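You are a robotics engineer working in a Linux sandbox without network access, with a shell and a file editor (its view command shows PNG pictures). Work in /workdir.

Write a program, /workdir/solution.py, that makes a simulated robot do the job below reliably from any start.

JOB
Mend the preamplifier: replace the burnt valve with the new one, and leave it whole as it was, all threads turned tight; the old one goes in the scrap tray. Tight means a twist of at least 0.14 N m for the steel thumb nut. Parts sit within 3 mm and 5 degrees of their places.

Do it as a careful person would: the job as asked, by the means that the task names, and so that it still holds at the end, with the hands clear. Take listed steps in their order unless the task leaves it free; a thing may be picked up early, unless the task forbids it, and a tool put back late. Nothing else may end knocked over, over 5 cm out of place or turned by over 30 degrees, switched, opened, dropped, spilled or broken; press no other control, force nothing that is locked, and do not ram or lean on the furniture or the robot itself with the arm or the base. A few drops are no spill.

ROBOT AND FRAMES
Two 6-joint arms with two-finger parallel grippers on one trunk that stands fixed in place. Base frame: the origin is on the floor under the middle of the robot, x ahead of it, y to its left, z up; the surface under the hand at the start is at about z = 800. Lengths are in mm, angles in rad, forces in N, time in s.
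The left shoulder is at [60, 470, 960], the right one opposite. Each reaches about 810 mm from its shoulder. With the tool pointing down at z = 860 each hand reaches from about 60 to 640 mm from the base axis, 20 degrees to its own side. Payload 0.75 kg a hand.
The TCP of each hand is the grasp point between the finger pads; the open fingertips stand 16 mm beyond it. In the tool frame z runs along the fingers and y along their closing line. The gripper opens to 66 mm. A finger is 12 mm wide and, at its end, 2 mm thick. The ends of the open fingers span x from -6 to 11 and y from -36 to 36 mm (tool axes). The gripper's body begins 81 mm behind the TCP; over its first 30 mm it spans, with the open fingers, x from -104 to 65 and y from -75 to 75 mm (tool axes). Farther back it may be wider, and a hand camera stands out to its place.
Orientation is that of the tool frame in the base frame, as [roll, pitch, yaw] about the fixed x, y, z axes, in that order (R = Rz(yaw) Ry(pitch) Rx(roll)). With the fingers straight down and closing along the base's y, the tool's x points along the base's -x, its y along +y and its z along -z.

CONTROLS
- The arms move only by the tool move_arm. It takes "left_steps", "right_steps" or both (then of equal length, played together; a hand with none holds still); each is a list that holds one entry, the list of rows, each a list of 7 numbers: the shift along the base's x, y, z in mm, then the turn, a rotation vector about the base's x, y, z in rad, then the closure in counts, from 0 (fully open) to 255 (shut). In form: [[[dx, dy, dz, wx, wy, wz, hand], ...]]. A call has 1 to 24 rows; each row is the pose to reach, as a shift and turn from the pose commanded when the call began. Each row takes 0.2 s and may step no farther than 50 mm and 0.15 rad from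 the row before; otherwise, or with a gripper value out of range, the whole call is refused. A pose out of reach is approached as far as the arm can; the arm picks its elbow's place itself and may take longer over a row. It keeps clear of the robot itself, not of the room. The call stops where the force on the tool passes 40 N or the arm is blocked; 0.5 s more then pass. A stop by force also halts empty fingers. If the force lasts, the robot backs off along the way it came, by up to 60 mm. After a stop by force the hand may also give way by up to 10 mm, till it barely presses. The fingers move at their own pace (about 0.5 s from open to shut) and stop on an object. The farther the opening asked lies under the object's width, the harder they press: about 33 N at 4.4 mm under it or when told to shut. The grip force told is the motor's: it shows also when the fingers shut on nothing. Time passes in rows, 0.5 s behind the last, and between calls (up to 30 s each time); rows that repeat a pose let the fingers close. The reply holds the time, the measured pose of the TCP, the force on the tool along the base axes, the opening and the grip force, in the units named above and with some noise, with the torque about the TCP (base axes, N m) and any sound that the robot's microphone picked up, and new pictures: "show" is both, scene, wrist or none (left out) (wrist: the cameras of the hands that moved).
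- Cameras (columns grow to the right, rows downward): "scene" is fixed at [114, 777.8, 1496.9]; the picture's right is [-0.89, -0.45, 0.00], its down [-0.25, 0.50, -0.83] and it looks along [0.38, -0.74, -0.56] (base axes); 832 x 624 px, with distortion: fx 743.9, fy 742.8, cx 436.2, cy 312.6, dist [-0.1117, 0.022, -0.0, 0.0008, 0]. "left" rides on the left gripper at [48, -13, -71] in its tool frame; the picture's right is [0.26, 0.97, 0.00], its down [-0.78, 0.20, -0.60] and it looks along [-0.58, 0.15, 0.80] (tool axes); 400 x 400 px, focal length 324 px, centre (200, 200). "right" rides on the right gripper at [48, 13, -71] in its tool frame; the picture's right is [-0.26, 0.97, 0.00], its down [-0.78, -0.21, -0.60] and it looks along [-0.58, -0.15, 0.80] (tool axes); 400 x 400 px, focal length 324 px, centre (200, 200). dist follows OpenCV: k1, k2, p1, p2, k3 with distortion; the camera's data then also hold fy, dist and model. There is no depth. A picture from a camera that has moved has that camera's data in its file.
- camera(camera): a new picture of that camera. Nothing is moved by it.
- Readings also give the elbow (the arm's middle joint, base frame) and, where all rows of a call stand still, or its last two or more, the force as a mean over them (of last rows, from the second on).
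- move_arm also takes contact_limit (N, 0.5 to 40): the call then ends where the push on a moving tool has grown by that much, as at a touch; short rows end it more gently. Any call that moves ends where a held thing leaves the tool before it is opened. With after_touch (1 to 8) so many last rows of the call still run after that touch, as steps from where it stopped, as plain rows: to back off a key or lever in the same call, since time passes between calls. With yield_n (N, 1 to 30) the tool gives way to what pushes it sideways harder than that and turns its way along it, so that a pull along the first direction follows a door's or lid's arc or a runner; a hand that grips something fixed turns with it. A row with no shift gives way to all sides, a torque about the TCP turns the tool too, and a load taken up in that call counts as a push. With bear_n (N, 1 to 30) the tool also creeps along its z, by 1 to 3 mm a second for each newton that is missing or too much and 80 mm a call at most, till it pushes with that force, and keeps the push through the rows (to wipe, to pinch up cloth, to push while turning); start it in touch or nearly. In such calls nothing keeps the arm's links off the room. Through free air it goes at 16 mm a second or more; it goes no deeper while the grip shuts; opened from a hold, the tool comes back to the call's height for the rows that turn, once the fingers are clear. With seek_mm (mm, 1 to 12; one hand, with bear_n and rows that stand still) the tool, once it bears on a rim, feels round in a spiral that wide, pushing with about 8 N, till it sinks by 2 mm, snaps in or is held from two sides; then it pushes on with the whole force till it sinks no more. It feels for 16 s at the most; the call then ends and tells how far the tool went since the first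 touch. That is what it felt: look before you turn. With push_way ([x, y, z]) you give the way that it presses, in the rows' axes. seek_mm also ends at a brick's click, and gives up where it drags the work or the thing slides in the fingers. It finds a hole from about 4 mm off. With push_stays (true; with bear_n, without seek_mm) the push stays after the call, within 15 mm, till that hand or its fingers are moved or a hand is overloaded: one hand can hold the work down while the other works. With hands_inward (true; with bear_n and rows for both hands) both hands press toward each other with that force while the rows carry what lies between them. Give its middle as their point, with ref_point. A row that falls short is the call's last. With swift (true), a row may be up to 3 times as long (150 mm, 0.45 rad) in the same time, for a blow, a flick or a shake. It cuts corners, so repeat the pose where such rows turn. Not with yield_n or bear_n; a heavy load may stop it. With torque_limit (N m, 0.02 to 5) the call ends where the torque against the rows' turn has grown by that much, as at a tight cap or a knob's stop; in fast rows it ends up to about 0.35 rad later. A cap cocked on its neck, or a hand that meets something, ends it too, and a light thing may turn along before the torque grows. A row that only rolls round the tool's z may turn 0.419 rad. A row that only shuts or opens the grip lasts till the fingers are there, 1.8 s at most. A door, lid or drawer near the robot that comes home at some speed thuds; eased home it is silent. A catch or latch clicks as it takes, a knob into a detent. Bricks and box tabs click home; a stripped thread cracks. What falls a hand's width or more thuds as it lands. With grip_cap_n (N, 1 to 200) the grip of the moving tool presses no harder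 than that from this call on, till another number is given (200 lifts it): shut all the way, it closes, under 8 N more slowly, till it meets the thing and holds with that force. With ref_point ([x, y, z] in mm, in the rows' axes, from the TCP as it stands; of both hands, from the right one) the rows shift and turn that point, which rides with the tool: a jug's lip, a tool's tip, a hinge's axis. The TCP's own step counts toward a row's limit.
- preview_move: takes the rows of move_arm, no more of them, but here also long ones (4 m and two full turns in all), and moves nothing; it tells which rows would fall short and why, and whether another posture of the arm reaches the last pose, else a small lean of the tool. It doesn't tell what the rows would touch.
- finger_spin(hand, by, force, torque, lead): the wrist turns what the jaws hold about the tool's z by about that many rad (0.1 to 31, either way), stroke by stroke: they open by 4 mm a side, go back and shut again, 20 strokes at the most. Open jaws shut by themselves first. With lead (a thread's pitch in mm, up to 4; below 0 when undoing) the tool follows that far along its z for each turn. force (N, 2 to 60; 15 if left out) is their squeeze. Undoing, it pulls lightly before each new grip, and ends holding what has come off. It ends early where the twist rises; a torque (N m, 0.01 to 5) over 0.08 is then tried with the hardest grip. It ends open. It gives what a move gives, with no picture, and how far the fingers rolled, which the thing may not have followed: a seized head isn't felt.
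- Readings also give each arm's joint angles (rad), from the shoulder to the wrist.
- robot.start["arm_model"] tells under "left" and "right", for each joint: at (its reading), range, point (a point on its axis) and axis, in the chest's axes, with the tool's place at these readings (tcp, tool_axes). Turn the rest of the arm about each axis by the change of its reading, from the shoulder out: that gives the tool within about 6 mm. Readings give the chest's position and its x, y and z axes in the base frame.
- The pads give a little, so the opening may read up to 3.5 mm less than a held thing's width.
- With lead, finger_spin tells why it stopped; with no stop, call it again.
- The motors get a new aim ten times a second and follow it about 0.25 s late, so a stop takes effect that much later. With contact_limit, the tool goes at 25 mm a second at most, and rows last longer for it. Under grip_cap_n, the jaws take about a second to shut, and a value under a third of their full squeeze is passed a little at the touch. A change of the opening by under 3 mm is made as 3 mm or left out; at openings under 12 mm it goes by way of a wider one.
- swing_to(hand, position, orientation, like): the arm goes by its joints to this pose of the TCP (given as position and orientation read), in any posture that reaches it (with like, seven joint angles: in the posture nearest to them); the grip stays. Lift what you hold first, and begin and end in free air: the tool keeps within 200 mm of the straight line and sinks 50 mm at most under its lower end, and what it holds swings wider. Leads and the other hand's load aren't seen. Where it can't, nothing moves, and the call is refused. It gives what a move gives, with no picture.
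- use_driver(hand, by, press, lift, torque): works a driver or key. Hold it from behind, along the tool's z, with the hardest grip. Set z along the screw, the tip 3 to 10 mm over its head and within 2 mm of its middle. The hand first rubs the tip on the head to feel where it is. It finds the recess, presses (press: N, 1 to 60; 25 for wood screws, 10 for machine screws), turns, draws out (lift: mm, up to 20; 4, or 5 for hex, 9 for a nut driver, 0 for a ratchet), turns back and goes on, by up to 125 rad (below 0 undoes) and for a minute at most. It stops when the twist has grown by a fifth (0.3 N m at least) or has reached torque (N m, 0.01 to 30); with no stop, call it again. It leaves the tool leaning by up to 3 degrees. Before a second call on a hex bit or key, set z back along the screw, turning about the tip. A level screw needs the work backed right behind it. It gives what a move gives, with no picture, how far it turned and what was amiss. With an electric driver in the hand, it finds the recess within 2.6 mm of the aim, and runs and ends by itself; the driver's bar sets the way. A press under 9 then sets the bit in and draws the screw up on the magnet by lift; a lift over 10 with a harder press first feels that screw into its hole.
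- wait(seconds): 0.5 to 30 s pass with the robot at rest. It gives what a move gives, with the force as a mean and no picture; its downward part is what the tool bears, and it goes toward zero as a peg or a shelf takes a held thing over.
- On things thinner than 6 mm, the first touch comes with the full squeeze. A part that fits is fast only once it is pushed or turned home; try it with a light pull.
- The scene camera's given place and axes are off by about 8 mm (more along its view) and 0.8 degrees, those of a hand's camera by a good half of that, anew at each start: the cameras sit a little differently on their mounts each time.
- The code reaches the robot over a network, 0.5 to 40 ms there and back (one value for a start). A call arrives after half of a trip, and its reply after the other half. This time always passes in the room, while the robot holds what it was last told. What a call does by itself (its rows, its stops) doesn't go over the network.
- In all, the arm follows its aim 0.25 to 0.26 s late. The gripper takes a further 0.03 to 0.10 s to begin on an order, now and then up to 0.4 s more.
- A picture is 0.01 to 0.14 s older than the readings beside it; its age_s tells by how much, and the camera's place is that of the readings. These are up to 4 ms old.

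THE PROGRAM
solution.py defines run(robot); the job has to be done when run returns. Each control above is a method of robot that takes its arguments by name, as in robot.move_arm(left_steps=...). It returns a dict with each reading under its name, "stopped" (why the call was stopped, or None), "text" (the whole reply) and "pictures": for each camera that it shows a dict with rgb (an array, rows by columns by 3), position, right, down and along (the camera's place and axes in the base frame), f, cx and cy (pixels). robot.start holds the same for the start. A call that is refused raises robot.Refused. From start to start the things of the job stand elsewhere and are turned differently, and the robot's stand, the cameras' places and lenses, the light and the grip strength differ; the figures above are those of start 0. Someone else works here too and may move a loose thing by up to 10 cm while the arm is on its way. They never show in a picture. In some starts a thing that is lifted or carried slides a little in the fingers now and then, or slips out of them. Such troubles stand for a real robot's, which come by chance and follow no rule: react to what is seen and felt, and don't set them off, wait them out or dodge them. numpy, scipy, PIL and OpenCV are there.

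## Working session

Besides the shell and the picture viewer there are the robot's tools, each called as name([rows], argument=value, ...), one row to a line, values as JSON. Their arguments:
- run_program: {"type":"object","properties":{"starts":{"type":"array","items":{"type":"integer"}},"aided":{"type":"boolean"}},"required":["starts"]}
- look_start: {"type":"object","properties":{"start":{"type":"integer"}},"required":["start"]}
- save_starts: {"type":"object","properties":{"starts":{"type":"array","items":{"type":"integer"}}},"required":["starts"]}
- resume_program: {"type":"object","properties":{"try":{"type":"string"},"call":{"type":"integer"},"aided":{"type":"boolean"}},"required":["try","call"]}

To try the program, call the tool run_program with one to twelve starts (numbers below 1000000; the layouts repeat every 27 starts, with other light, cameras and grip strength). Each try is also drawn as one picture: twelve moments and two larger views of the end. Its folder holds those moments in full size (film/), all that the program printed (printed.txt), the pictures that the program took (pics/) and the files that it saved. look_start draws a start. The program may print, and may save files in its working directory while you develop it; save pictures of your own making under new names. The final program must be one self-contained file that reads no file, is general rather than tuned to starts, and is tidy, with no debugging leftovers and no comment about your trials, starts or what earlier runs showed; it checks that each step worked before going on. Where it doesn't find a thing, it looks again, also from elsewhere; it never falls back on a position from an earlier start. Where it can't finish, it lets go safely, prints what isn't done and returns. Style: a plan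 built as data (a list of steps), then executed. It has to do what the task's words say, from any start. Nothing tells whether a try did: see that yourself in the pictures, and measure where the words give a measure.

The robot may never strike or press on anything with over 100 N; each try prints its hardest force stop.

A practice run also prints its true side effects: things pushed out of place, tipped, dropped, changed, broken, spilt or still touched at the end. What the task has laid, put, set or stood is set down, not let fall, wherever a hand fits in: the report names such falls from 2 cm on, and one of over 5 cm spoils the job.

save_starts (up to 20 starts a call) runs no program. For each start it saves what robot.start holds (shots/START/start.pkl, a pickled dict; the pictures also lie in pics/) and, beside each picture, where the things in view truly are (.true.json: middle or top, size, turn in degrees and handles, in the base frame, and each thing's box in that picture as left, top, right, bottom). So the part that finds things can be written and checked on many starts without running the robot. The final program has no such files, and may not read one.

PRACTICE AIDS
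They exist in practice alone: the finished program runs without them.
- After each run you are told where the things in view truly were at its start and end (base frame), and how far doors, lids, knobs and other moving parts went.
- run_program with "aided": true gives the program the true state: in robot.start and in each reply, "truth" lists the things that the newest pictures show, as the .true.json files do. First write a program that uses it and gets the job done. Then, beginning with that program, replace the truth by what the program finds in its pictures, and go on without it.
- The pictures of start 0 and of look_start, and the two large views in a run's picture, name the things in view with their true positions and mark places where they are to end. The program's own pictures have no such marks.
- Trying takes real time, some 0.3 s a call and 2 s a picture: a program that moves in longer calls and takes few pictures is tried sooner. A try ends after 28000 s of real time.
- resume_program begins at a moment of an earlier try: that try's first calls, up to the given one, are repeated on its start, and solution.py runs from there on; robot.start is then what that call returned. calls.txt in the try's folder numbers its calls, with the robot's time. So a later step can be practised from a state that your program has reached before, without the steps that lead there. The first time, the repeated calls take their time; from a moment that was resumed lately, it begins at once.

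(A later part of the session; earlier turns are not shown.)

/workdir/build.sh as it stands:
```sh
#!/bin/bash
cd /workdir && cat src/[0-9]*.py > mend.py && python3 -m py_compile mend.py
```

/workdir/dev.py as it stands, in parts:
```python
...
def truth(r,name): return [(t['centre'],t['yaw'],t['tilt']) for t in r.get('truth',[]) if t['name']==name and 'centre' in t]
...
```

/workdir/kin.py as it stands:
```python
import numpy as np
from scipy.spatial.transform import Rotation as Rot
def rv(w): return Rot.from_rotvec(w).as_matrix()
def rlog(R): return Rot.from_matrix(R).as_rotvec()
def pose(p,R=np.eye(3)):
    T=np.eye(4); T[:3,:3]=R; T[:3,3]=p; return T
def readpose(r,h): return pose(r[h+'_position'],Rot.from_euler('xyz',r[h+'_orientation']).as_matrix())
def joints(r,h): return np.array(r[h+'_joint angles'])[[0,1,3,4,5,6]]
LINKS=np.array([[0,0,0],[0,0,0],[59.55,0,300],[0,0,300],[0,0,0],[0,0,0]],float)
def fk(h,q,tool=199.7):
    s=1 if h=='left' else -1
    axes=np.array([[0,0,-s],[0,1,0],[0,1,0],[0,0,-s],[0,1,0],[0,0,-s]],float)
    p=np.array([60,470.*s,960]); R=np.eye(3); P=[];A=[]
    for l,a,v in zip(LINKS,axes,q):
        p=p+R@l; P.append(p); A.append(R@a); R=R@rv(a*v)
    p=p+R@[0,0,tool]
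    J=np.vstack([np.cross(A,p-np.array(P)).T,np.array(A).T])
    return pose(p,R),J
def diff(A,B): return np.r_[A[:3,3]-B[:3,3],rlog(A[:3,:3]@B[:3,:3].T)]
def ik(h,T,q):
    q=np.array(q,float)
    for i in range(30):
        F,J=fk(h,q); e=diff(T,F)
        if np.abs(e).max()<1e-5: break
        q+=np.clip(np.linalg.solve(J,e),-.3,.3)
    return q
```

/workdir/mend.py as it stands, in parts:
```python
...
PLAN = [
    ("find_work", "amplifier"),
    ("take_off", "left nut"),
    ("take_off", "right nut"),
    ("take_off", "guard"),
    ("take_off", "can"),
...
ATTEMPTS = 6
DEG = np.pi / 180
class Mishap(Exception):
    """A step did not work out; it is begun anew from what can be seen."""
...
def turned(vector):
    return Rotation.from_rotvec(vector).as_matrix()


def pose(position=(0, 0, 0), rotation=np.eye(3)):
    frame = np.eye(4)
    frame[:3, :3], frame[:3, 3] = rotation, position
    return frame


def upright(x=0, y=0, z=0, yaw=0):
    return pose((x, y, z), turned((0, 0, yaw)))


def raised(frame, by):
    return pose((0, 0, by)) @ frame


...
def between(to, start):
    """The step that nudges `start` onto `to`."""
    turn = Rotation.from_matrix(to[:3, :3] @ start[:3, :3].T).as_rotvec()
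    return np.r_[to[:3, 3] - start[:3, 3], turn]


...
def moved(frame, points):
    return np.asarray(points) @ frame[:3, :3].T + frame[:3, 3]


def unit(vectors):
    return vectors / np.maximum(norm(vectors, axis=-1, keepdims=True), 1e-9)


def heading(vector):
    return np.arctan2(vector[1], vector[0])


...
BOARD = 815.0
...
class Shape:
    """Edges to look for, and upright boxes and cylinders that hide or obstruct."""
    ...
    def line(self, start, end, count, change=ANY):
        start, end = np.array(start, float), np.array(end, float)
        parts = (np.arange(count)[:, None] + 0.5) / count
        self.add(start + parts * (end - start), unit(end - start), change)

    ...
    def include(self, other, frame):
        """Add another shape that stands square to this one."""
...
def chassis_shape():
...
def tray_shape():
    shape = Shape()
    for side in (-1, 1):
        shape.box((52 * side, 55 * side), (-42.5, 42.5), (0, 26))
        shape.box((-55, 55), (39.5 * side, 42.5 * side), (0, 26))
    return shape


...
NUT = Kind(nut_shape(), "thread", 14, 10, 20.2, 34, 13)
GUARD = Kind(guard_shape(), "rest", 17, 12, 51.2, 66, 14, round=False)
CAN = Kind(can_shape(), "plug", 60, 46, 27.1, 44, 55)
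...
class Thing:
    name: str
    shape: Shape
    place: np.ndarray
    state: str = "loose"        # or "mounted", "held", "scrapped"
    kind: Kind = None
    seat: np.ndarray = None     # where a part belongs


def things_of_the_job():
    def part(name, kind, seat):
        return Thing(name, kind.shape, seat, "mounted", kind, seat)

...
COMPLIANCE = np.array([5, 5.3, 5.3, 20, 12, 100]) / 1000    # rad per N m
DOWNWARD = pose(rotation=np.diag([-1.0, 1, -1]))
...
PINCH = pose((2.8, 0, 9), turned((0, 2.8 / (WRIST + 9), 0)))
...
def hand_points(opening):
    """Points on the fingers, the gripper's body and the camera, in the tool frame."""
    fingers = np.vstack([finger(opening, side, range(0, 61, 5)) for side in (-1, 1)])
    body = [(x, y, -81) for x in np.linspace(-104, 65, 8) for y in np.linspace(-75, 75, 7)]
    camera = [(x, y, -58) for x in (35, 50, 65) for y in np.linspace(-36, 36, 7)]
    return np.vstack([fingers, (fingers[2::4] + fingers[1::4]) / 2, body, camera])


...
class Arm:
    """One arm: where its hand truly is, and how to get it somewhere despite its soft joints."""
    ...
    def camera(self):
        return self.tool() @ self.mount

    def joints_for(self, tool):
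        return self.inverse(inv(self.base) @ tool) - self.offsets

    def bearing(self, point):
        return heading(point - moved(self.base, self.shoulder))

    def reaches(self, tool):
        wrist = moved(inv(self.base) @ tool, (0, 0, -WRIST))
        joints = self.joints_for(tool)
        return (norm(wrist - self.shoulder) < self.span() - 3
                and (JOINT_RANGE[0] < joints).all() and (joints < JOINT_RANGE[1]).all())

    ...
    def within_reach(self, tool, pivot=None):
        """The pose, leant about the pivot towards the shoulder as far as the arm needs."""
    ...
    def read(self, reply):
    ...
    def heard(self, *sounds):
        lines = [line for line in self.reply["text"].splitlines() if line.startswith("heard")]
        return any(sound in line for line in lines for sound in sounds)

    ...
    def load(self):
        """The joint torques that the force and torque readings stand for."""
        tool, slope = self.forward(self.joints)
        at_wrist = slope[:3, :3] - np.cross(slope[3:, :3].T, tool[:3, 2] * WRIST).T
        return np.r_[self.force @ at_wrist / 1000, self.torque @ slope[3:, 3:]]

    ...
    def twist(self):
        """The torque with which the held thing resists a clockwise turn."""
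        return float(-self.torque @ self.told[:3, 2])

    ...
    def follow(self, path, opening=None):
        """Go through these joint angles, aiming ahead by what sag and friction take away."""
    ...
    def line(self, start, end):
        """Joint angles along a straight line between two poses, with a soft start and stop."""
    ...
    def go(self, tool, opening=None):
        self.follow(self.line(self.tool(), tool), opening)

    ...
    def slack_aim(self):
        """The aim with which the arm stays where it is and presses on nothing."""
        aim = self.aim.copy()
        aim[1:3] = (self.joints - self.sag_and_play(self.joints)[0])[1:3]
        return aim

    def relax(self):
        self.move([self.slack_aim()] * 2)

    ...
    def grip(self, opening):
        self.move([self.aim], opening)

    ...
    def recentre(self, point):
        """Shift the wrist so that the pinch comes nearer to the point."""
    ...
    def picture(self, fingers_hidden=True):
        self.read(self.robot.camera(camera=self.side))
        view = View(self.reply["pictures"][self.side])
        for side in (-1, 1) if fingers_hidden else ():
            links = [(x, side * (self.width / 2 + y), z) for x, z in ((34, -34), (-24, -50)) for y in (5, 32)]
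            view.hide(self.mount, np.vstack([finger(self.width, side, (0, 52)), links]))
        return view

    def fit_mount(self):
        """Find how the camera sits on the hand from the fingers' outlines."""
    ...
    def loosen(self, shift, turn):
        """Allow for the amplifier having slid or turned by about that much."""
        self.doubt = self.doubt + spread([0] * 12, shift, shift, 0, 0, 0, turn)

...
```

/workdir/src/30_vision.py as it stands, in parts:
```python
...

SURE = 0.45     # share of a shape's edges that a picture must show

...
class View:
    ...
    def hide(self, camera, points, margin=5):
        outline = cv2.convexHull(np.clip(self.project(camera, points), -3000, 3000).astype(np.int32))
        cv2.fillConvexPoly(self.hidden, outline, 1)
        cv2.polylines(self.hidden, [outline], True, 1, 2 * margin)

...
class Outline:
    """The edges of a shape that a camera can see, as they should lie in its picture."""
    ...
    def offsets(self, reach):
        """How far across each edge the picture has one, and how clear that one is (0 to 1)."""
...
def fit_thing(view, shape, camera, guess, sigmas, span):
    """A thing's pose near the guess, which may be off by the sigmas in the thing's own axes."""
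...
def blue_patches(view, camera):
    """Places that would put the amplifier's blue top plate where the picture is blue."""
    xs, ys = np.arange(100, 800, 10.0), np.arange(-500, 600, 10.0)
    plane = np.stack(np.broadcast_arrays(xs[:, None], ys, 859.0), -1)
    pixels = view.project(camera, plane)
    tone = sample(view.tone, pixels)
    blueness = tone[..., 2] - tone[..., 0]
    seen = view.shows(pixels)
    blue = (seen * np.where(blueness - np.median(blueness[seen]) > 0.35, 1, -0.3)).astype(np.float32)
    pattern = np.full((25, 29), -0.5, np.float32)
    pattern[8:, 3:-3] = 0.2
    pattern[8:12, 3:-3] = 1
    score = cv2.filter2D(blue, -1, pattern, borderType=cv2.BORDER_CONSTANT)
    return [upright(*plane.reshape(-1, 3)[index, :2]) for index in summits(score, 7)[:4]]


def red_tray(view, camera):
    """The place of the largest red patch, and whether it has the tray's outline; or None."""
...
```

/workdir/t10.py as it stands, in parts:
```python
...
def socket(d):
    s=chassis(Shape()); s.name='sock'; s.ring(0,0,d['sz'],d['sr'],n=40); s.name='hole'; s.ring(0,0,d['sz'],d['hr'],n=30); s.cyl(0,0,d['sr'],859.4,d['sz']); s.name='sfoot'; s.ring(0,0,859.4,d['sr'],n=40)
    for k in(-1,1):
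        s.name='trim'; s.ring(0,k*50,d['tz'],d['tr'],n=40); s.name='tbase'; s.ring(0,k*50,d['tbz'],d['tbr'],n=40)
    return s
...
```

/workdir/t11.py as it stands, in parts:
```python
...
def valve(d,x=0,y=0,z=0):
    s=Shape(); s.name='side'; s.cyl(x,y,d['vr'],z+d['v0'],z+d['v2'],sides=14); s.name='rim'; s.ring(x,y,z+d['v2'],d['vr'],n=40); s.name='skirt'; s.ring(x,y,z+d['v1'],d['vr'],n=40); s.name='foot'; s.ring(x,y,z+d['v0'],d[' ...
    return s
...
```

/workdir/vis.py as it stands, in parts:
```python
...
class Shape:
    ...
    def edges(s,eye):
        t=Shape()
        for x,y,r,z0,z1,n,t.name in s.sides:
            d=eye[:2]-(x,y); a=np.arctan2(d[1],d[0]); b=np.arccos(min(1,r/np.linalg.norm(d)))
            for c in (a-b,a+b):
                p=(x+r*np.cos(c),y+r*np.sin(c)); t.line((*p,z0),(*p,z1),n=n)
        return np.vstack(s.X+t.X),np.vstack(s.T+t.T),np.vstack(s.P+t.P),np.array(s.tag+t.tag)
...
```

View /workdir/v/a.png

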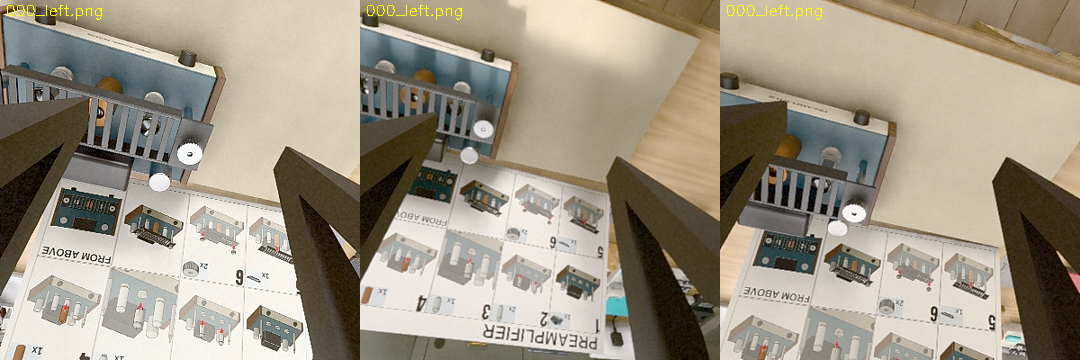

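```bash
cd /workdir && python3 - <<'E'
import re
p='src/30_vision.py'; s=open(p).read()
s=s.replace("""    blue = (seen * np.where(blueness - np.median(blueness[seen]) > 0.35, 1, -0.3)).astype(np.float32)
    pattern = np.full((25, 29), -0.5, np.float32)
""","""    blue = (seen * np.clip((blueness - np.median(blueness[seen]) - 0.22) / 0.15, 0, 1)).astype(np.float32)
    pattern = np.full((25, 29), -0.7, np.float32)
""")
s=s.replace("SURE = 0.45 ","SURE = 0.52 ")
open(p,'w').write(s)
E
cat > src/50_job.py <<'E'
# ---------------------------------------------------------------- the job

YAWS = np.arange(-180, 180, 15) * DEG
TILTS = np.array([0, 3, 6, 9, 12, 16, 20, 25]) * DEG
LAY_TILT = 42 * DEG
SPOTS = [(-100, 190), (-100, 250), (-100, 310), (-105, 10), (-105, -35), (-105, 130), (-100, -110)]
GUARD_SPOTS = [(20, 250), (45, 255)]
RELAY_SPOTS = [(-100, -110), (-100, -145), (-105, -45), (-105, -10)]
TIGHT = 0.26    # N m as read; the reading may be 0.1 too high


def holding(kind, tilt=0.0):
    """A part's pose in the tool frame when it stands upright and the hand is tilted."""
    return PINCH @ DOWNWARD @ pose(rotation=turned((0, tilt, 0))) @ upright(z=-kind.pinch)


def outline_points(thing):
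    return np.vstack([thing.shape.edges[::3, :3], (0, 0, 0), (0, 0, thing.kind.height)])


class Job:
    def __init__(self, robot):
        self.left, self.right = self.arms = [Arm(robot, "left"), Arm(robot, "right")]
        self.things = things_of_the_job()
        self.busy = list(self.arms)     # arms that are not at rest

    # Keeping clear.

    def clearances(self, points, besides=None):
        """How near the points come to the board and to each solid on it."""
        gaps = [thing.shape.gaps(moved(inv(thing.place), points)) for thing in self.things.values()
                if thing is not besides and thing.state not in ("held", "scrapped")]
        return np.concatenate(gaps + [[points[:, 2].min() - BOARD]])

    def best_pose(self, arm, thing, places, hold):
        """Of these places for the thing, the one with most room for the hand; None if none will do."""
        hand, choices = hand_points(thing.kind.opening), []
        for place in places:
            tool = place @ inv(hold)
            if arm.reaches(tool) and arm.reaches(raised(tool, thing.kind.draw)):
                gaps = self.clearances(moved(tool, hand), thing)
                cost = (np.maximum(14 - gaps, 0) ** 2).sum() + 8 * arm.joints_for(tool)[5] ** 2
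                if gaps.min() > 1:
                    choices.append((cost, place))
        return min(choices, key=lambda choice: choice[0])[1] if choices else None

    def best_turn(self, arm, thing, place, hold):
        """The place, turned as suits the hand if the thing is round. Threads need the wrist mid-range."""
        if not thing.kind.round:
            return self.best_pose(arm, thing, [place], hold)
        threading = thing.kind.fixing == "thread" and norm(place[:3, 3] - thing.seat[:3, 3]) < 10
        yaws = [arm.bearing(place[:3, 3])] if threading else YAWS
        return self.best_pose(arm, thing, [upright(*place[:3, 3], yaw) for yaw in yaws], hold)

    def choose_grip(self, thing, places, arms=None, tilts=TILTS):
        """An arm and a hold that serve at all these places, the hand as upright as can be."""
        for tilt in tilts:
            for arm in arms or self.arms:
                hold = holding(thing.kind, tilt)
                if all(self.best_turn(arm, thing, place, hold) is not None for place in places):
                    return arm, hold
        return None, None

    def travel(self, arm, goal, opening=None):
        """Up, across and down to the goal, no higher than it takes to clear everything."""
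        for other in self.busy:
            if other is not arm:
                self.rest(other)
        self.busy = [arm]
        self.cross(arm, goal, opening)

    def cross(self, arm, goal, opening=None):
        start, points = arm.tool(), hand_points(66)
        if arm.held:
            points = np.vstack([points, moved(arm.hold, outline_points(arm.held))])
        height = max(start[2, 3], goal[2, 3])
        near = norm(between(goal, start)[:2]) < 8 and norm(between(goal, start)[3:]) < 0.2
        while not near:
            over = [raised(tool, height - tool[2, 3]) for tool in (start, goal)]
            across = arm.line(*over)
            swept = np.vstack([moved(arm.tool(joints), points) for joints in across])
            if height > 1130 or self.clearances(swept).min() > 20:
                break
            height += 12
        path = arm.line(start, goal) if near else across
        if not near and height > start[2, 3] + 3:
            up = arm.line(start, over[0])
            path = up + up[-1:] + path
        if not near and height > goal[2, 3] + 3:
            path = path + path[-1:] + arm.line(over[1], goal)
        arm.follow(path, opening)

    def rest(self, arm):
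        self.cross(arm, arm.base @ upright(300, 440 * arm.sign, 1130) @ DOWNWARD)

    # Finding things.

    def assembly(self):
        shape = Shape()
        for thing in self.things.values():
            if thing.state == "mounted":
                shape.include(thing.shape, thing.place)
        return shape

    def viewpoint(self, arm, target, distance, yaw):
        """A pose from which the target is seen in the free upper part of the picture."""
        in_view = moved(arm.mount, (0, -0.3 * distance, distance))
        return arm.within_reach(upright(*target, yaw) @ DOWNWARD @ pose(-in_view), np.array(target, float))

    def look(self, arm, needed=True, wide=False):
        """Take a picture and correct the arm by what it shows of the amplifier."""
        view = arm.picture()
        fingers = view.hidden.copy()
        if arm.held:
            view.hide(arm.mount, moved(arm.hold, outline_points(arm.held)), 8)
        shape = self.assembly()
        if needed or Outline(view, shape, arm.camera()).count > 120:
            if arm.sight(view, shape, wide).support < SURE and needed:
                arm.loosen(4, 1.5 * DEG)
                if arm.sight(view, shape, wide=True).support < SURE:
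                    raise Mishap("the amplifier is not where it was")
        view.hidden = fingers
        return view

    def find_amplifier(self, arm):
        """Search from high up, at one station after another, until the amplifier is recognised."""
        for station in (None, (280, 200), (280, 0), (380, 300), (380, 100), (200, 350)):
            if station:
                arm.go(arm.base @ upright(*station, 1130) @ DOWNWARD)
            view = arm.picture()
            for place in blue_patches(view, inv(arm.base) @ arm.camera()):
                before, arm.base = arm.base, inv(place)
                if arm.sight(view, self.assembly(), wide=True).support > SURE:
                    return
                arm.base = before
        raise Mishap("the amplifier is nowhere to be seen")

    def find_tray(self, arm):
        tray = self.things.get("tray")
        targets = [tuple(tray.place[:2, 3])] if tray else []
        targets += [(0, -230), (-60, -300), (80, -220), (0, -380), (-80, -150)]
        for _ in range(8):
            target = (*targets.pop(0), BOARD + 20)
            self.travel(arm, self.viewpoint(arm, target, 300, arm.bearing(target) / 2))
            place, whole = red_tray(self.look(arm, needed=False), arm.camera())
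            if whole:
                self.things["tray"] = Thing("tray", tray_shape(), place)
                return self.things["tray"]
            if place is not None and norm(place[:2, 3] - target[:2]) > 20:
                targets.insert(0, tuple(place[:2, 3]))
            if not targets:
                break
        raise Mishap("the scrap tray is nowhere to be seen")

    def spot(self, arm, view, thing, span=24):
        """Correct a loose thing's place by the view; False if it is not seen about there."""
        sigmas = (8, 8, 1.5, 0.3 * DEG, 0.3 * DEG, (0.1 if thing.kind.round else 5) * DEG)
        fit = fit_thing(view, thing.shape, arm.camera(), thing.place, sigmas, span)
        if fit.support > 0.35:
            thing.place = upright(*fit.frame[:3, 3], heading(fit.frame[:, 0]))
        return fit.support > 0.35

    def check_hold(self, arm, view):
        """See how the held thing sits between the fingers."""
        thing = arm.held
        if abs(arm.width - thing.kind.width) > 3:
            raise Mishap(f"the {thing.name} is no longer in the hand")
        pinch = upright(z=thing.kind.pinch)
        shape = Shape().include(thing.shape, inv(pinch))
        sigmas = (0.8, 0.2, 1.5, 0.3 * DEG, 1.5 * DEG, (0.1 if thing.kind.round else 1) * DEG)
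        fit = fit_thing(view, shape, arm.mount, arm.hold @ pinch, sigmas, 10)
        if fit.support > 0.35:
            arm.hold = fit.frame @ inv(pinch)

    # Handling.

    def take(self, arm, thing, hold):
        """Come down on the thing, looking twice on the way, and shut the fingers on it."""
        kind, planned = thing.kind, thing.place
        yaw = heading(self.best_turn(arm, thing, thing.place, hold)[:, 0])

        def grip_pose():
            return (upright(*thing.place[:3, 3], yaw) if kind.round else thing.place) @ inv(hold)

        clear = kind.height - kind.pinch + 14
        for rise, opening in ((clear + 35, 66), (clear, kind.opening)):
            self.travel(arm, raised(grip_pose(), rise), opening)
            view = self.look(arm, needed=thing.state == "mounted")
            if thing.state == "loose" and not self.spot(arm, view, thing):
                raise Mishap(f"the {thing.name} is not where it was")
        if norm(between(thing.place, planned)[:3]) > 15:
            raise Mishap(f"the {thing.name} has been moved")
        arm.trim(raised(grip_pose(), clear), tolerance=1.2, tries=2)
        arm.go(grip_pose())
        arm.trim(grip_pose())
        arm.relax()
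        if kind.fixing == "thread" and thing.state == "mounted":
            return
        self.shut(arm, thing)

    def shut(self, arm, thing):
        kind = thing.kind
        arm.grip(0)
        if abs(arm.width - kind.width) > 2.5:
            arm.grip(kind.opening)
            raise Mishap(f"the fingers missed the {thing.name}")
        seen = inv(arm.tool()) @ thing.place @ upright(z=kind.pinch)
        pitch = np.arctan2(seen[0, 2], -seen[2, 2])
        arm.hold = pose(seen[:3, 3] * (1, 0, 1), turned((0, -pitch, 0))) @ DOWNWARD @ upright(z=-kind.pinch)
        if thing.state == "loose" or kind.fixing == "rest":
            arm.held, thing.state = thing, "held"

    def lift(self, arm, thing):
        arm.held, thing.state = thing, "held"
        foot = (arm.tool() @ arm.hold)[2, 3]
        arm.go(raised(arm.tool(), max(thing.place[2, 3] + thing.kind.draw + 10 - foot, 10)))
        if abs(arm.width - thing.kind.width) > 3:
            raise Mishap(f"the {thing.name} did not come along")

    def release(self, arm, thing, place, state):
        """Open the fingers without a jerk and rise clear of the thing."""
        arm.relax()
        arm.grip(thing.kind.opening)
        arm.held, thing.place, thing.state = None, place, state
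        arm.go(raised(arm.tool(), thing.kind.height - thing.kind.pinch + 20))

    def free_spot(self, arm, thing, spots):
        """The first of the spots on the board where the held thing and the hand have room."""
        for spot in spots:
            place = upright(*spot, BOARD, heading(thing.seat[:, 0]))
            if self.clearances(moved(place, outline_points(thing)), thing)[:-1].min() > 22:
                place = self.best_turn(arm, thing, place, arm.hold)
                if place is not None:
                    return place
        raise Mishap(f"there is no room for the {thing.name}")

    def set_down(self, arm, thing, spots):
        place = self.free_spot(arm, thing, spots)
        self.travel(arm, raised(place, 16) @ inv(arm.hold))
        self.check_hold(arm, self.look(arm, needed=False))
        arm.go(raised(place, 5) @ inv(arm.hold))
        arm.trim(raised(place, 4) @ inv(arm.hold), arm.hold, tolerance=1, tries=2)
        arm.go(raised(place, -3) @ inv(arm.hold))
        x, y = (arm.tool() @ arm.hold)[:2, 3]
        self.release(arm, thing, upright(x, y, BOARD, heading(place[:, 0])), "loose")
        if not self.spot(arm, self.look(arm, needed=False), thing):
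            raise Mishap(f"the {thing.name} does not stand where it was put")

    def unscrew(self, arm, nut):
        """Half a turn at a time, until a light pull lifts the nut."""
        pinch = moved(nut.seat, (0, 0, NUT.pinch))
        self.stroke_back(arm, -1)
        for stroke in range(24):
            self.work_nut(arm, nut, np.pi)
            height = arm.tool()[2, 3]
            if stroke >= 8:
                slack = arm.slack_aim()
                arm.pull(slack, 9)
                if arm.tool()[2, 3] > height + 2.5:
                    nut.place = raised(nut.seat, 0.4 * stroke)
                    arm.hold = holding(NUT) @ upright(z=0.4 * stroke + pinch[2] + 9 - height - NUT.pinch + NUT.pinch)
                    return
                arm.pull(slack, 0)
            self.stroke_back(arm, -1)
            arm.recentre(pinch + (0, 0, 0.4 * min(stroke + 1, 13)))
        raise Mishap(f"the {nut.name} does not come off")

    def stroke_back(self, arm, way):
        """Open and turn the wrist to the end of its stroke, anticlockwise if `way` is 1."""
        stopped = arm.roll(way * np.pi / 2 - arm.sign * arm.joints[5], NUT.opening)
        if stopped:
            raise Mishap(stopped)

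    def work_nut(self, arm, nut, angle, **options):
        stopped = arm.roll(angle, 0, **options)
        if stopped and "torque" not in stopped:
            raise Mishap(stopped)
        if abs(arm.width - NUT.width) > 3:
            raise Mishap(f"the fingers lost the {nut.name}")
        return stopped

    def unplug(self, arm, thing):
        """Pull straight up, harder and harder, until the part comes out of its socket."""
        slack, height = arm.slack_aim(), arm.tool()[2, 3]
        for force in range(8, 44, 2):
            arm.pull(slack, force)
            if arm.heard("pop") or arm.tool()[2, 3] > height + 8:
                return
        arm.pull(slack, 0)
        raise Mishap(f"the {thing.name} does not come out")

    def remove(self, arm, thing, hold):
        """Take a part off the amplifier, or a loose one off the board."""
        mounted = thing.state == "mounted"
        self.take(arm, thing, hold)
        if mounted and thing.kind.fixing == "thread":
            self.unscrew(arm, thing)
        if mounted and thing.kind.fixing == "plug":
            self.unplug(arm, thing)
        for other in self.arms if mounted else ():
            other.loosen(1, 0.4 * DEG)
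        self.lift(arm, thing)

    def lower_onto_seat(self, arm, thing, heights):
        """Bring the held part over its seat and down by way of these heights; False if it catches."""
        seat = self.best_turn(arm, thing, thing.seat, arm.hold)
        if seat is None:
            raise Mishap(f"the {thing.name} sits badly in the hand")
        self.travel(arm, raised(seat, heights[0] + 14) @ inv(arm.hold))
        self.check_hold(arm, self.look(arm))
        arm.go(raised(seat, heights[0]) @ inv(arm.hold))
        self.check_hold(arm, self.look(arm))
        for index, height in enumerate(heights):
            if index:
                arm.go(raised(seat, height) @ inv(arm.hold))
            if index < len(heights) - 1:
                arm.trim(raised(seat, height) @ inv(arm.hold), arm.hold, 0.35, 4)
        return (arm.tool() @ arm.hold)[2, 3] - seat[2, 3]

    def plug_in(self, arm, thing):
        heights = (59, 30, 11, 0) if thing.kind is CAN else (10, 0)
        if self.lower_onto_seat(arm, thing, heights) > 5:
            raise Mishap(f"the {thing.name} catches on its way in")
        slack = arm.slack_aim()
        for force in range(8, 38, 2):
            arm.pull(slack, -force)
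            if arm.heard("snap"):
                arm.pull(slack, 0)
                return
        arm.pull(slack, 0)
        raise Mishap(f"the {thing.name} does not snap in")

    def screw_on(self, arm, nut):
        if self.lower_onto_seat(arm, nut, (15, 3.5)) > 7:
            raise Mishap(f"the {nut.name} catches on its stud")
        arm.relax()
        pinch = moved(nut.seat, (0, 0, NUT.pinch))
        self.work_nut(arm, nut, -np.pi / 2)
        arm.held, nut.place, nut.state = None, nut.seat, "mounted"
        for stroke in range(24):
            self.stroke_back(arm, 1)
            arm.recentre(pinch + (0, 0, max(4.5 - 0.4 * stroke, 0)))
            if self.work_nut(arm, nut, -np.pi, torque_limit=0.14, grip_cap_n=20) or arm.twist() > 0.2:
                break
        else:
            raise Mishap(f"the {nut.name} does not run down its thread")
        self.tighten(arm, nut)

    def tighten(self, arm, nut):
        """Take a fresh grip and turn by small steps until the nut resists enough."""
        pinch = moved(nut.seat, (0, 0, NUT.pinch))
        arm.grip(NUT.opening)
        arm.roll(-arm.sign * arm.joints[5], NUT.opening, grip_cap_n=200)
        for _ in range(2):
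            arm.recentre(pinch)
        arm.grip(0)
        for _ in range(30):
            self.work_nut(arm, nut, -0.012)
            if arm.twist() > TIGHT:
                arm.roll(0.8 * arm.twist() * COMPLIANCE[5], 0)
                return
        raise Mishap(f"the {nut.name} does not get tight")

    # The steps of the plan. Each starts from the state that things are in, so it can be repeated.

    def find_work(self, amplifier):
        for arm in self.arms:
            arm.fit_mount()
        self.right.go(self.right.base @ upright(300, -440, 1130) @ DOWNWARD)
        self.busy = [self.left]
        self.find_amplifier(self.left)
        for distance, yaw in ((270, 10), (210, -70), (200, 60)):
            self.travel(self.left, self.viewpoint(self.left, (10, 0, 880), distance, yaw * DEG))
            self.look(self.left, wide=True)
        self.right.base = self.left.base
        for distance, yaw in ((300, 20), (240, 80)):
            self.travel(self.right, self.viewpoint(self.right, (0, -50, 880), distance, yaw * DEG))
            self.look(self.right, wide=True)
        self.find_tray(self.right)

    def holder_of(self, thing):
        return next((arm for arm in self.arms if arm.held is thing), None)

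    def fetch(self, thing, goals, arms=None):
        """Have the thing in a hand that can also take it to the goals; returns that arm."""
        arm = self.holder_of(thing)
        if arm is None:
            arm, hold = self.choose_grip(thing, [thing.place, *goals], arms)
            if arm is None:
                raise Mishap(f"no hand can get at the {thing.name}")
            self.remove(arm, thing, hold)
        return arm

    def take_off(self, part):
        if part.state != "loose":
            self.set_down(self.fetch(part, []), part, GUARD_SPOTS if part.kind is GUARD else SPOTS)

    def scrap(self, valve):
        if valve.state == "mounted" or self.left.held is valve:
            arm = self.fetch(valve, [])
            if arm is self.left:
                self.set_down(arm, valve, RELAY_SPOTS)
        arm = self.fetch(valve, [], [self.right])
        tray = self.find_tray(arm)
        places = [upright(*tray.place[:2, 3], BOARD + 9, yaw) @ pose(rotation=turned((0, tilt, 0)))
                  for yaw in YAWS for tilt in (-LAY_TILT, LAY_TILT)]
        places = [pose((*-22 * unit(place[:2, 2]), 0)) @ place for place in places]
        place = self.best_pose(arm, valve, places, arm.hold)
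        if place is None:
            raise Mishap("the hand has no room over the tray")
        self.travel(arm, raised(place, 35) @ inv(arm.hold))
        arm.go(place @ inv(arm.hold))
        self.release(arm, valve, place, "scrapped")
        self.find_tray(arm)

    def put_on(self, part):
        arm = self.fetch(part, [part.seat])
        if part.kind.fixing == "thread":
            self.screw_on(arm, part)
        elif part.kind.fixing == "plug":
            self.plug_in(arm, part)
        elif self.lower_onto_seat(arm, part, (15, -2)) > 3:
            raise Mishap(f"the {part.name} catches on the studs")
        self.release(arm, part, part.seat, "mounted")
        for other in self.arms:
            other.loosen(1, 0.4 * DEG)

    def inspect(self, amplifier):
        self.travel(self.left, self.viewpoint(self.left, (0, 0, 900), 230, 0))
        self.look(self.left)
        self.rest(self.left)

    def attempt(self, action, name):
        for _ in range(ATTEMPTS):
            getattr(self, action)(self.things[name])
            return True
        return False


def run(robot):
    job = Job(robot)
    for index, (action, name) in enumerate(PLAN):
        if not job.attempt(action, name):
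            print("Not done:", ", ".join(f"{action} {name}" for action, name in PLAN[index:]))
            return
    print("The preamplifier is mended.")
E
python3 - <<'E'
p='/workdir/src/50_job.py'; s=open(p).read()
s=s.replace("""                    nut.place = raised(nut.seat, 0.4 * stroke)
                    arm.hold = holding(NUT) @ upright(z=0.4 * stroke + pinch[2] + 9 - height - NUT.pinch + NUT.pinch)
""","""                    arm.hold = holding(NUT)
""")
open(p,'w').write(s)
E
./build.sh && python3 t21.py | awk '{print}' | cut -c1-150 | sed -n '9,12p;20,27p'
cat > devrun.py <<'E'
"""Dev harness: traces the job, saves overlays and per-step states."""
import sys,pickle,os,time,traceback
import numpy as np,cv2
import mend as M
np.set_printoptions(precision=1,suppress=True,linewidth=220)
def six(d): return np.round(d*[1,1,1,57.3,57.3,57.3],1)
class Proxy:
    def __init__(s,robot,n=0): s._r=robot; s.n=n; s.start=robot.start; s.Refused=robot.Refused; s.last=robot.start; s.truth={}; s.pics=0
    def __getattr__(s,k):
        f=getattr(s._r,k)
        def g(**kw):
            s.n+=1; r=s.last=f(**kw)
            if 'truth' in r and r.get('pictures'): s.truth=r['truth']
            for l in r['text'].split('\n'):
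                if l.startswith(('heard','stopped')): log('   !',l[:170])
            return r
        return g
LOG=open('trace.txt','w'); P=None; JOB=None
def log(*a):
    print(f"{P.n if P else 0:4d} {P.last['time_s'] if P else 0:5.0f}",*a,file=LOG,flush=True)
def overlay(view,shape,cam,tag):
    im=cv2.resize((255*(np.clip(np.exp(view.tone)-25,0,255)[...,::-1]/255.)**.65).astype(np.uint8),None,fx=2,fy=2,interpolation=cv2.INTER_CUBIC)
    o=M.Outline(view,shape,cam)
    if o.count:
        off,w=o.offsets(2)
        for p,d,ww in zip(o.pixels,off,w): cv2.circle(im,tuple(np.round(p*32-8).astype(int)),16,(0,255,0) if ww>0 and abs(d)<1 else (0,0,255),-1,cv2.LINE_AA,4)
    os.makedirs('ov',exist_ok=True); cv2.imwrite(f'ov/{P.n:04d}_{tag}.jpg',im,[1,85])
def tr(name):
    """True pose of the named thing relative to the chassis' socket (aided runs)."""
    T=P.truth if isinstance(P.truth,list) else P.truth.get('things',[])
    key={'left nut':'steel thumb nut','right nut':'steel thumb nut','guard':'valve guard','can':'screening can','tray':'scrap tray'}.get(name,name)
    return [(t['centre'],t['yaw'],t['tilt']) for t in T if t['name']==key and 'centre' in t]
def wrap(cls,name,after):
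    f=getattr(cls,name)
    def g(*a,**k):
        pre=after(None,a,k,True); r=f(*a,**k); after(r,a,k,False,pre); return r
    setattr(cls,name,g)
def hooks():
    def sight(r,a,k,first,pre=None):
        if first: return a[0].tool()
        log('  sight',a[0].side,round(r.support,2),r.count,six(M.between(a[0].tool(),pre)),'at',a[0].tool()[:3,3]); overlay(a[1],a[2],r.frame,'amp')
    wrap(M.Arm,'sight',sight)
    def thing(r,a,k,first,pre=None):
        if first: return
        d=M.between(M.inv(a[3])@r.frame,np.eye(4)); log('  thing',round(r.support,2),r.count,six(d)); overlay(a[0],a[1],M.inv(r.frame)@a[2],'thing')
        pickle.dump((P.n,a[2],a[3],r.frame,JOB.busy[0].side,float(JOB.busy[0].width),JOB.busy[0].mount,JOB.busy[0].held is not None,len(a[1].edges),P.last['pictures'],P.truth),open(f'ov/{P.n:04d}.pkl','wb'))
    wrap(M,'fit_thing',thing)
    def trim(r,a,k,first,pre=None):
        pt=a[2] if len(a)>2 else M.PINCH; e=six(M.between(a[0].tool()@pt,a[1]@pt))
        if first: return e,P.n
        log('  trim',pre[0],'->',e,P.n-pre[1])
    wrap(M.Arm,'trim',trim)
    def pull(r,a,k,first,pre=None):
        if not first: log('  pull',a[2],(a[0].tool()@M.PINCH)[:3,3],a[0].force,a[0].width)
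    wrap(M.Arm,'pull',pull)
    def roll(r,a,k,first,pre=None):
        if not first and a[2]==0: log('  roll',round(a[1],3),(a[0].tool()@M.PINCH)[:3,3],a[0].force,'twist',round(a[0].twist(),2),a[0].width,'q6',round(a[0].joints[5],3))
    wrap(M.Arm,'roll',roll)
    def mount(r,a,k,first,pre=None):
        if first: return a[0].mount
        log('  mount',six(M.between(a[0].mount,pre)))
    wrap(M.Arm,'fit_mount',mount)
    for n in 'take shut lift release set_down unscrew unplug lower_onto_seat plug_in screw_on tighten'.split():
        def step(r,a,k,first,pre=None,n=n):
            arm,t=a[1],a[2]
            if not first: log(' ',n,t.name,arm.side,'pinch',(arm.tool()@M.PINCH)[:3,3],'yaw',round(M.heading(-arm.tool()[:,0])*57.3),'tilt',round(np.degrees(np.arccos(-(arm.tool()@M.PINCH)[2,2]))),arm.force,arm.width,'' if r is None else np.round(r,1),tr(t.name) if n in('set_down','take','lower_onto_seat') else '')
        wrap(M.Job,n,step)
    def tray(r,a,k,first,pre=None):
        if not first: log('  tray',r[1],None if r[0] is None else (r[0][:3,3],round(M.heading(r[0][:,0])*57.3)),tr('tray'))
    wrap(M,'red_tray',tray)
    init=M.Mishap.__init__
    def mishap(s,*a): init(s,*a); log('MISHAP',*a); print('mishap',P.n,*a)
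    M.Mishap.__init__=mishap
def save(job,index):
    for a in job.arms: a.robot=None
    keep=[a.reply for a in job.arms]
    for a in job.arms: a.reply={'text':'','stopped':None}
    pickle.dump((P.n,index,job),open(f'state_{index}.pkl','wb'))
    for a,k in zip(job.arms,keep): a.robot=P; a.reply=k
def run(robot,resume=None,until=99):
    global P,JOB
    hooks(); index=0
    if resume:
        n,index,job=pickle.load(open(f'/workdir/runs/{resume[0]}/state_{resume[1]}.pkl','rb')); P=Proxy(robot,n)
        for a in job.arms: a.robot=P
        for t in job.things.values():
            if t.kind: t.kind={14:M.NUT,17:M.GUARD,60:M.CAN,53:M.VALVE}[t.kind.height]; t.shape=t.kind.shape
        job.things['amplifier'].shape=M.chassis_shape()
    else: P=Proxy(robot); job=M.Job(P)
    JOB=job; t0=time.time()
    try:
        for i in range(index,min(until,len(M.PLAN))):
            save(job,i); log('STEP',i,*M.PLAN[i])
            if not job.attempt(*M.PLAN[i]):
                print('NOT DONE',M.PLAN[i]); job.give_up(); break
        else: save(job,i+1); print('DONE')
    except Exception: print(traceback.format_exc()[-600:]); log(traceback.format_exc())
    print('calls',P.n,'time',P.last['time_s'],'real',round(time.time()-t0))
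E
cat > solution.py <<'E'
import sys; sys.path.insert(0,'/workdir')
def run(robot):
    import devrun
    devrun.run(robot)
E
```

```text
8 0.77 [(array([ 0., 25.]), np.float64(0.81), 584)] [-1.2  9.6] 0.5
9 0.38 [(array([-10.,   5.]), np.float64(0.83), 610)] [-1.4  5.8] 0.5
10 0.86 [(array([ 0., -5.]), np.float64(0.83), 645)] [ 2.6 -0.8] 0.6
11 0.8 [(array([20.,  5.]), np.float64(0.77), 628)] [5.8 1. ] 0.6
19 0.92 [(array([-10., -25.]), np.float64(0.87), 691)] [-6.5 -4.3] 0.6
20 0.89 [(array([-20., -15.]), np.float64(0.86), 730)] [-5.4 -3.1] 0.6
21 0.65 [(array([ 0., -5.]), np.float64(0.66), 582)] [-8.8  2.8] 0.7
22 0.66 [(array([10.,  5.]), np.float64(0.86), 785)] [2.3 4.1] 0.6
23 0.88 [(array([10., 45.]), np.float64(0.47), 513), (array([10., 55.]), np.float64(0.36), 699), (array([10., 65.]), np.float64(0.36), 698), (array([1
24 0.98 [(array([10., 25.]), np.float64(0.76), 1050)] [6.7 9.2] 0.8
25 0.71 [(array([10., 55.]), np.float64(0.41), 781), (array([10., 45.]), np.float64(0.41), 781), (array([10., 35.]), np.float64(0.45), 695), (array([1
26 0.87 [(array([10., 55.]), np.float64(0.39), 635), (array([10., 45.]), np.float64(0.44), 575), (array([10., 35.]), np.float64(0.57), 560)] [-0.7 36.
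```

run_program(starts=[19], aided=true)

```text
start 19: the program crashed; ended at 2 s after 2 calls; force stops 0; side effects: none; picture: runs/020_start19/film.png
truly, at the start (base frame, mm): valve guard middle [390.0, 165.0, 933.0], turned -90.0 degrees; tall valve middle [390.0, 215.0, 898.0], turned -90.0 degrees; tall valve middle [390.0, 115.0, 898.0], turned -90.0 degrees; new valve middle [310.0, -45.0, 846.0], turned 90.0 degrees; screening can middle [390.0, 165.0, 891.0], turned -90.0 degrees; steel thumb nut middle [390.0, 255.0, 949.0], turned -90.0 degrees; steel thumb nut middle [390.0, 75.0, 949.0], turned -90.0 degrees; burnt valve middle [390.0, 165.0, 889.0], turned -90.0 degrees; scrap tray top [440.0, -55.0, 819.0], turned 90.0 degrees; preamplifier chassis middle [414.0, 165.0, 884.0], turned -90.0 degrees; repair board middle [380.0, 195.0, 813.0], turned -90.0 degrees; scrap tray middle [440.0, -55.0, 828.0], turned 90.0 degrees; preamplifier leaflet middle [630.0, 330.0, 933.0], turned -90.0 degrees
truly, at the end (base frame, mm): valve guard middle [390.0, 165.0, 933.0], turned -90.0 degrees; tall valve middle [390.0, 215.0, 898.0], turned -90.0 degrees; tall valve middle [390.0, 115.0, 898.0], turned -90.0 degrees; new valve middle [310.0, -45.0, 846.0], turned 90.0 degrees; screening can middle [390.0, 165.0, 891.0], turned -90.0 degrees; steel thumb nut middle [390.0, 255.0, 949.0], turned -90.0 degrees; steel thumb nut middle [390.0, 75.0, 949.0], turned -90.0 degrees; scrap tray top [440.0, -55.0, 819.0], turned 90.0 degrees; preamplifier chassis middle [414.0, 165.0, 884.0], turned -90.0 degrees; repair board middle [380.0, 195.0, 813.0], turned -90.0 degrees; scrap tray middle [440.0, -55.0, 828.0], turned 90.0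 degrees; preamplifier leaflet middle [630.0, 330.0, 933.0], turned -90.0 degrees
f.robot.camera(camera=self.side))
    ~~~~~~~~~^^^^^^^^^^^^^^^^^^^^^^^^^^^^^^^^^^^^^
  File "/workdir/mend.py", line 629, in read
    self.width, self.force, self.torque, position, angles, joints = (
    ^^^^^^^^^^^^^^^^^^^^^^^^^^^^^^^^^^^^^^^^^^^^^^^^^^^^^^^^^^^^^
  File "/workdir/mend.py", line 630, in <genexpr>
    np.array(reply[f"{self.side}_{name}"]) for name in
             ~~~~~^^^^^^^^^^^^^^^^^^^^^^^
KeyError: 'left_grip_width'

Traceback (most recent call last):
  File "/workdir/devrun.py", line 94, in run
    if not job.attempt(*M.PLAN[i]):
           ~~~~~~~~~~~^^^^^^^^^^^^
  File "/workdir/mend.py", line 1260, in attempt
    getattr(self, action)(self.things[name])
    ~~~~~~~~~~~~~~~~~~~~~^^^^^^^^^^^^^^^^^^^
  File "/workdir/mend.py", line 1193, in find_work
    arm.fit_mount()
    ~~~~~~~~~~~~~^^
  File "/workdir/devrun.py", line 36, in g
    pre=after(None,a,k,True); r=f(*a,**k); after(r,a,k,False,pre); return r
                                ~^^^^^^^^
  File "/workdir/mend.py", line 789, in fit_mount
    shots.append((self.picture(fingers_hidden=False), float(self.width)))
                  ~~~~~~~~~~~~^^^^^^^^^^^^^^^^^^^^^^
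  File "/workdir/mend.py", line 777, in picture
    self.read(self.robot.camera(camera=self.side))
    ~~~~~~~~~^^^^^^^^^^^^^^^^^^^^^^^^^^^^^^^^^^^^^
  File "/workdir/mend.py", line 629, in read
    self.width, self.force, self.torque, position, angles, joints = (
    ^^^^^^^^^^^^^^^^^^^^^^^^^^^^^^^^^^^^^^^^^^^^^^^^^^^^^^^^^^^^^
  File "/workdir/mend.py", line 630, in <genexpr>
    np.array(reply[f"{self.side}_{name}"]) for name in
             ~~~~~^^^^^^^^^^^^^^^^^^^^^^^
KeyError: 'left_grip_width'

During handling of the above exception, another exception occurred:

Traceback (most recent call last):
  File "solution.py", line 4, in run
    devrun.run(robot)
    ~~~~~~~~~~^^^^^^^
  File "/workdir/devrun.py", line 97, in run
    except Exception: print(traceback.format_exc()[-600:]); log(traceback.format_exc())
                                                            ~~~^^^^^^^^^^^^^^^^^^^^^^^^
  File "/workdir/devrun.py", line 20, in log
    print(f"{P.n if P else 0:4d} {P.last['time_s'] if P else 0:5.0f}",*a,file=LOG,flush=True)
                                  ~~~~~~^^^^^^^^^^
KeyError: 'time_s'
```

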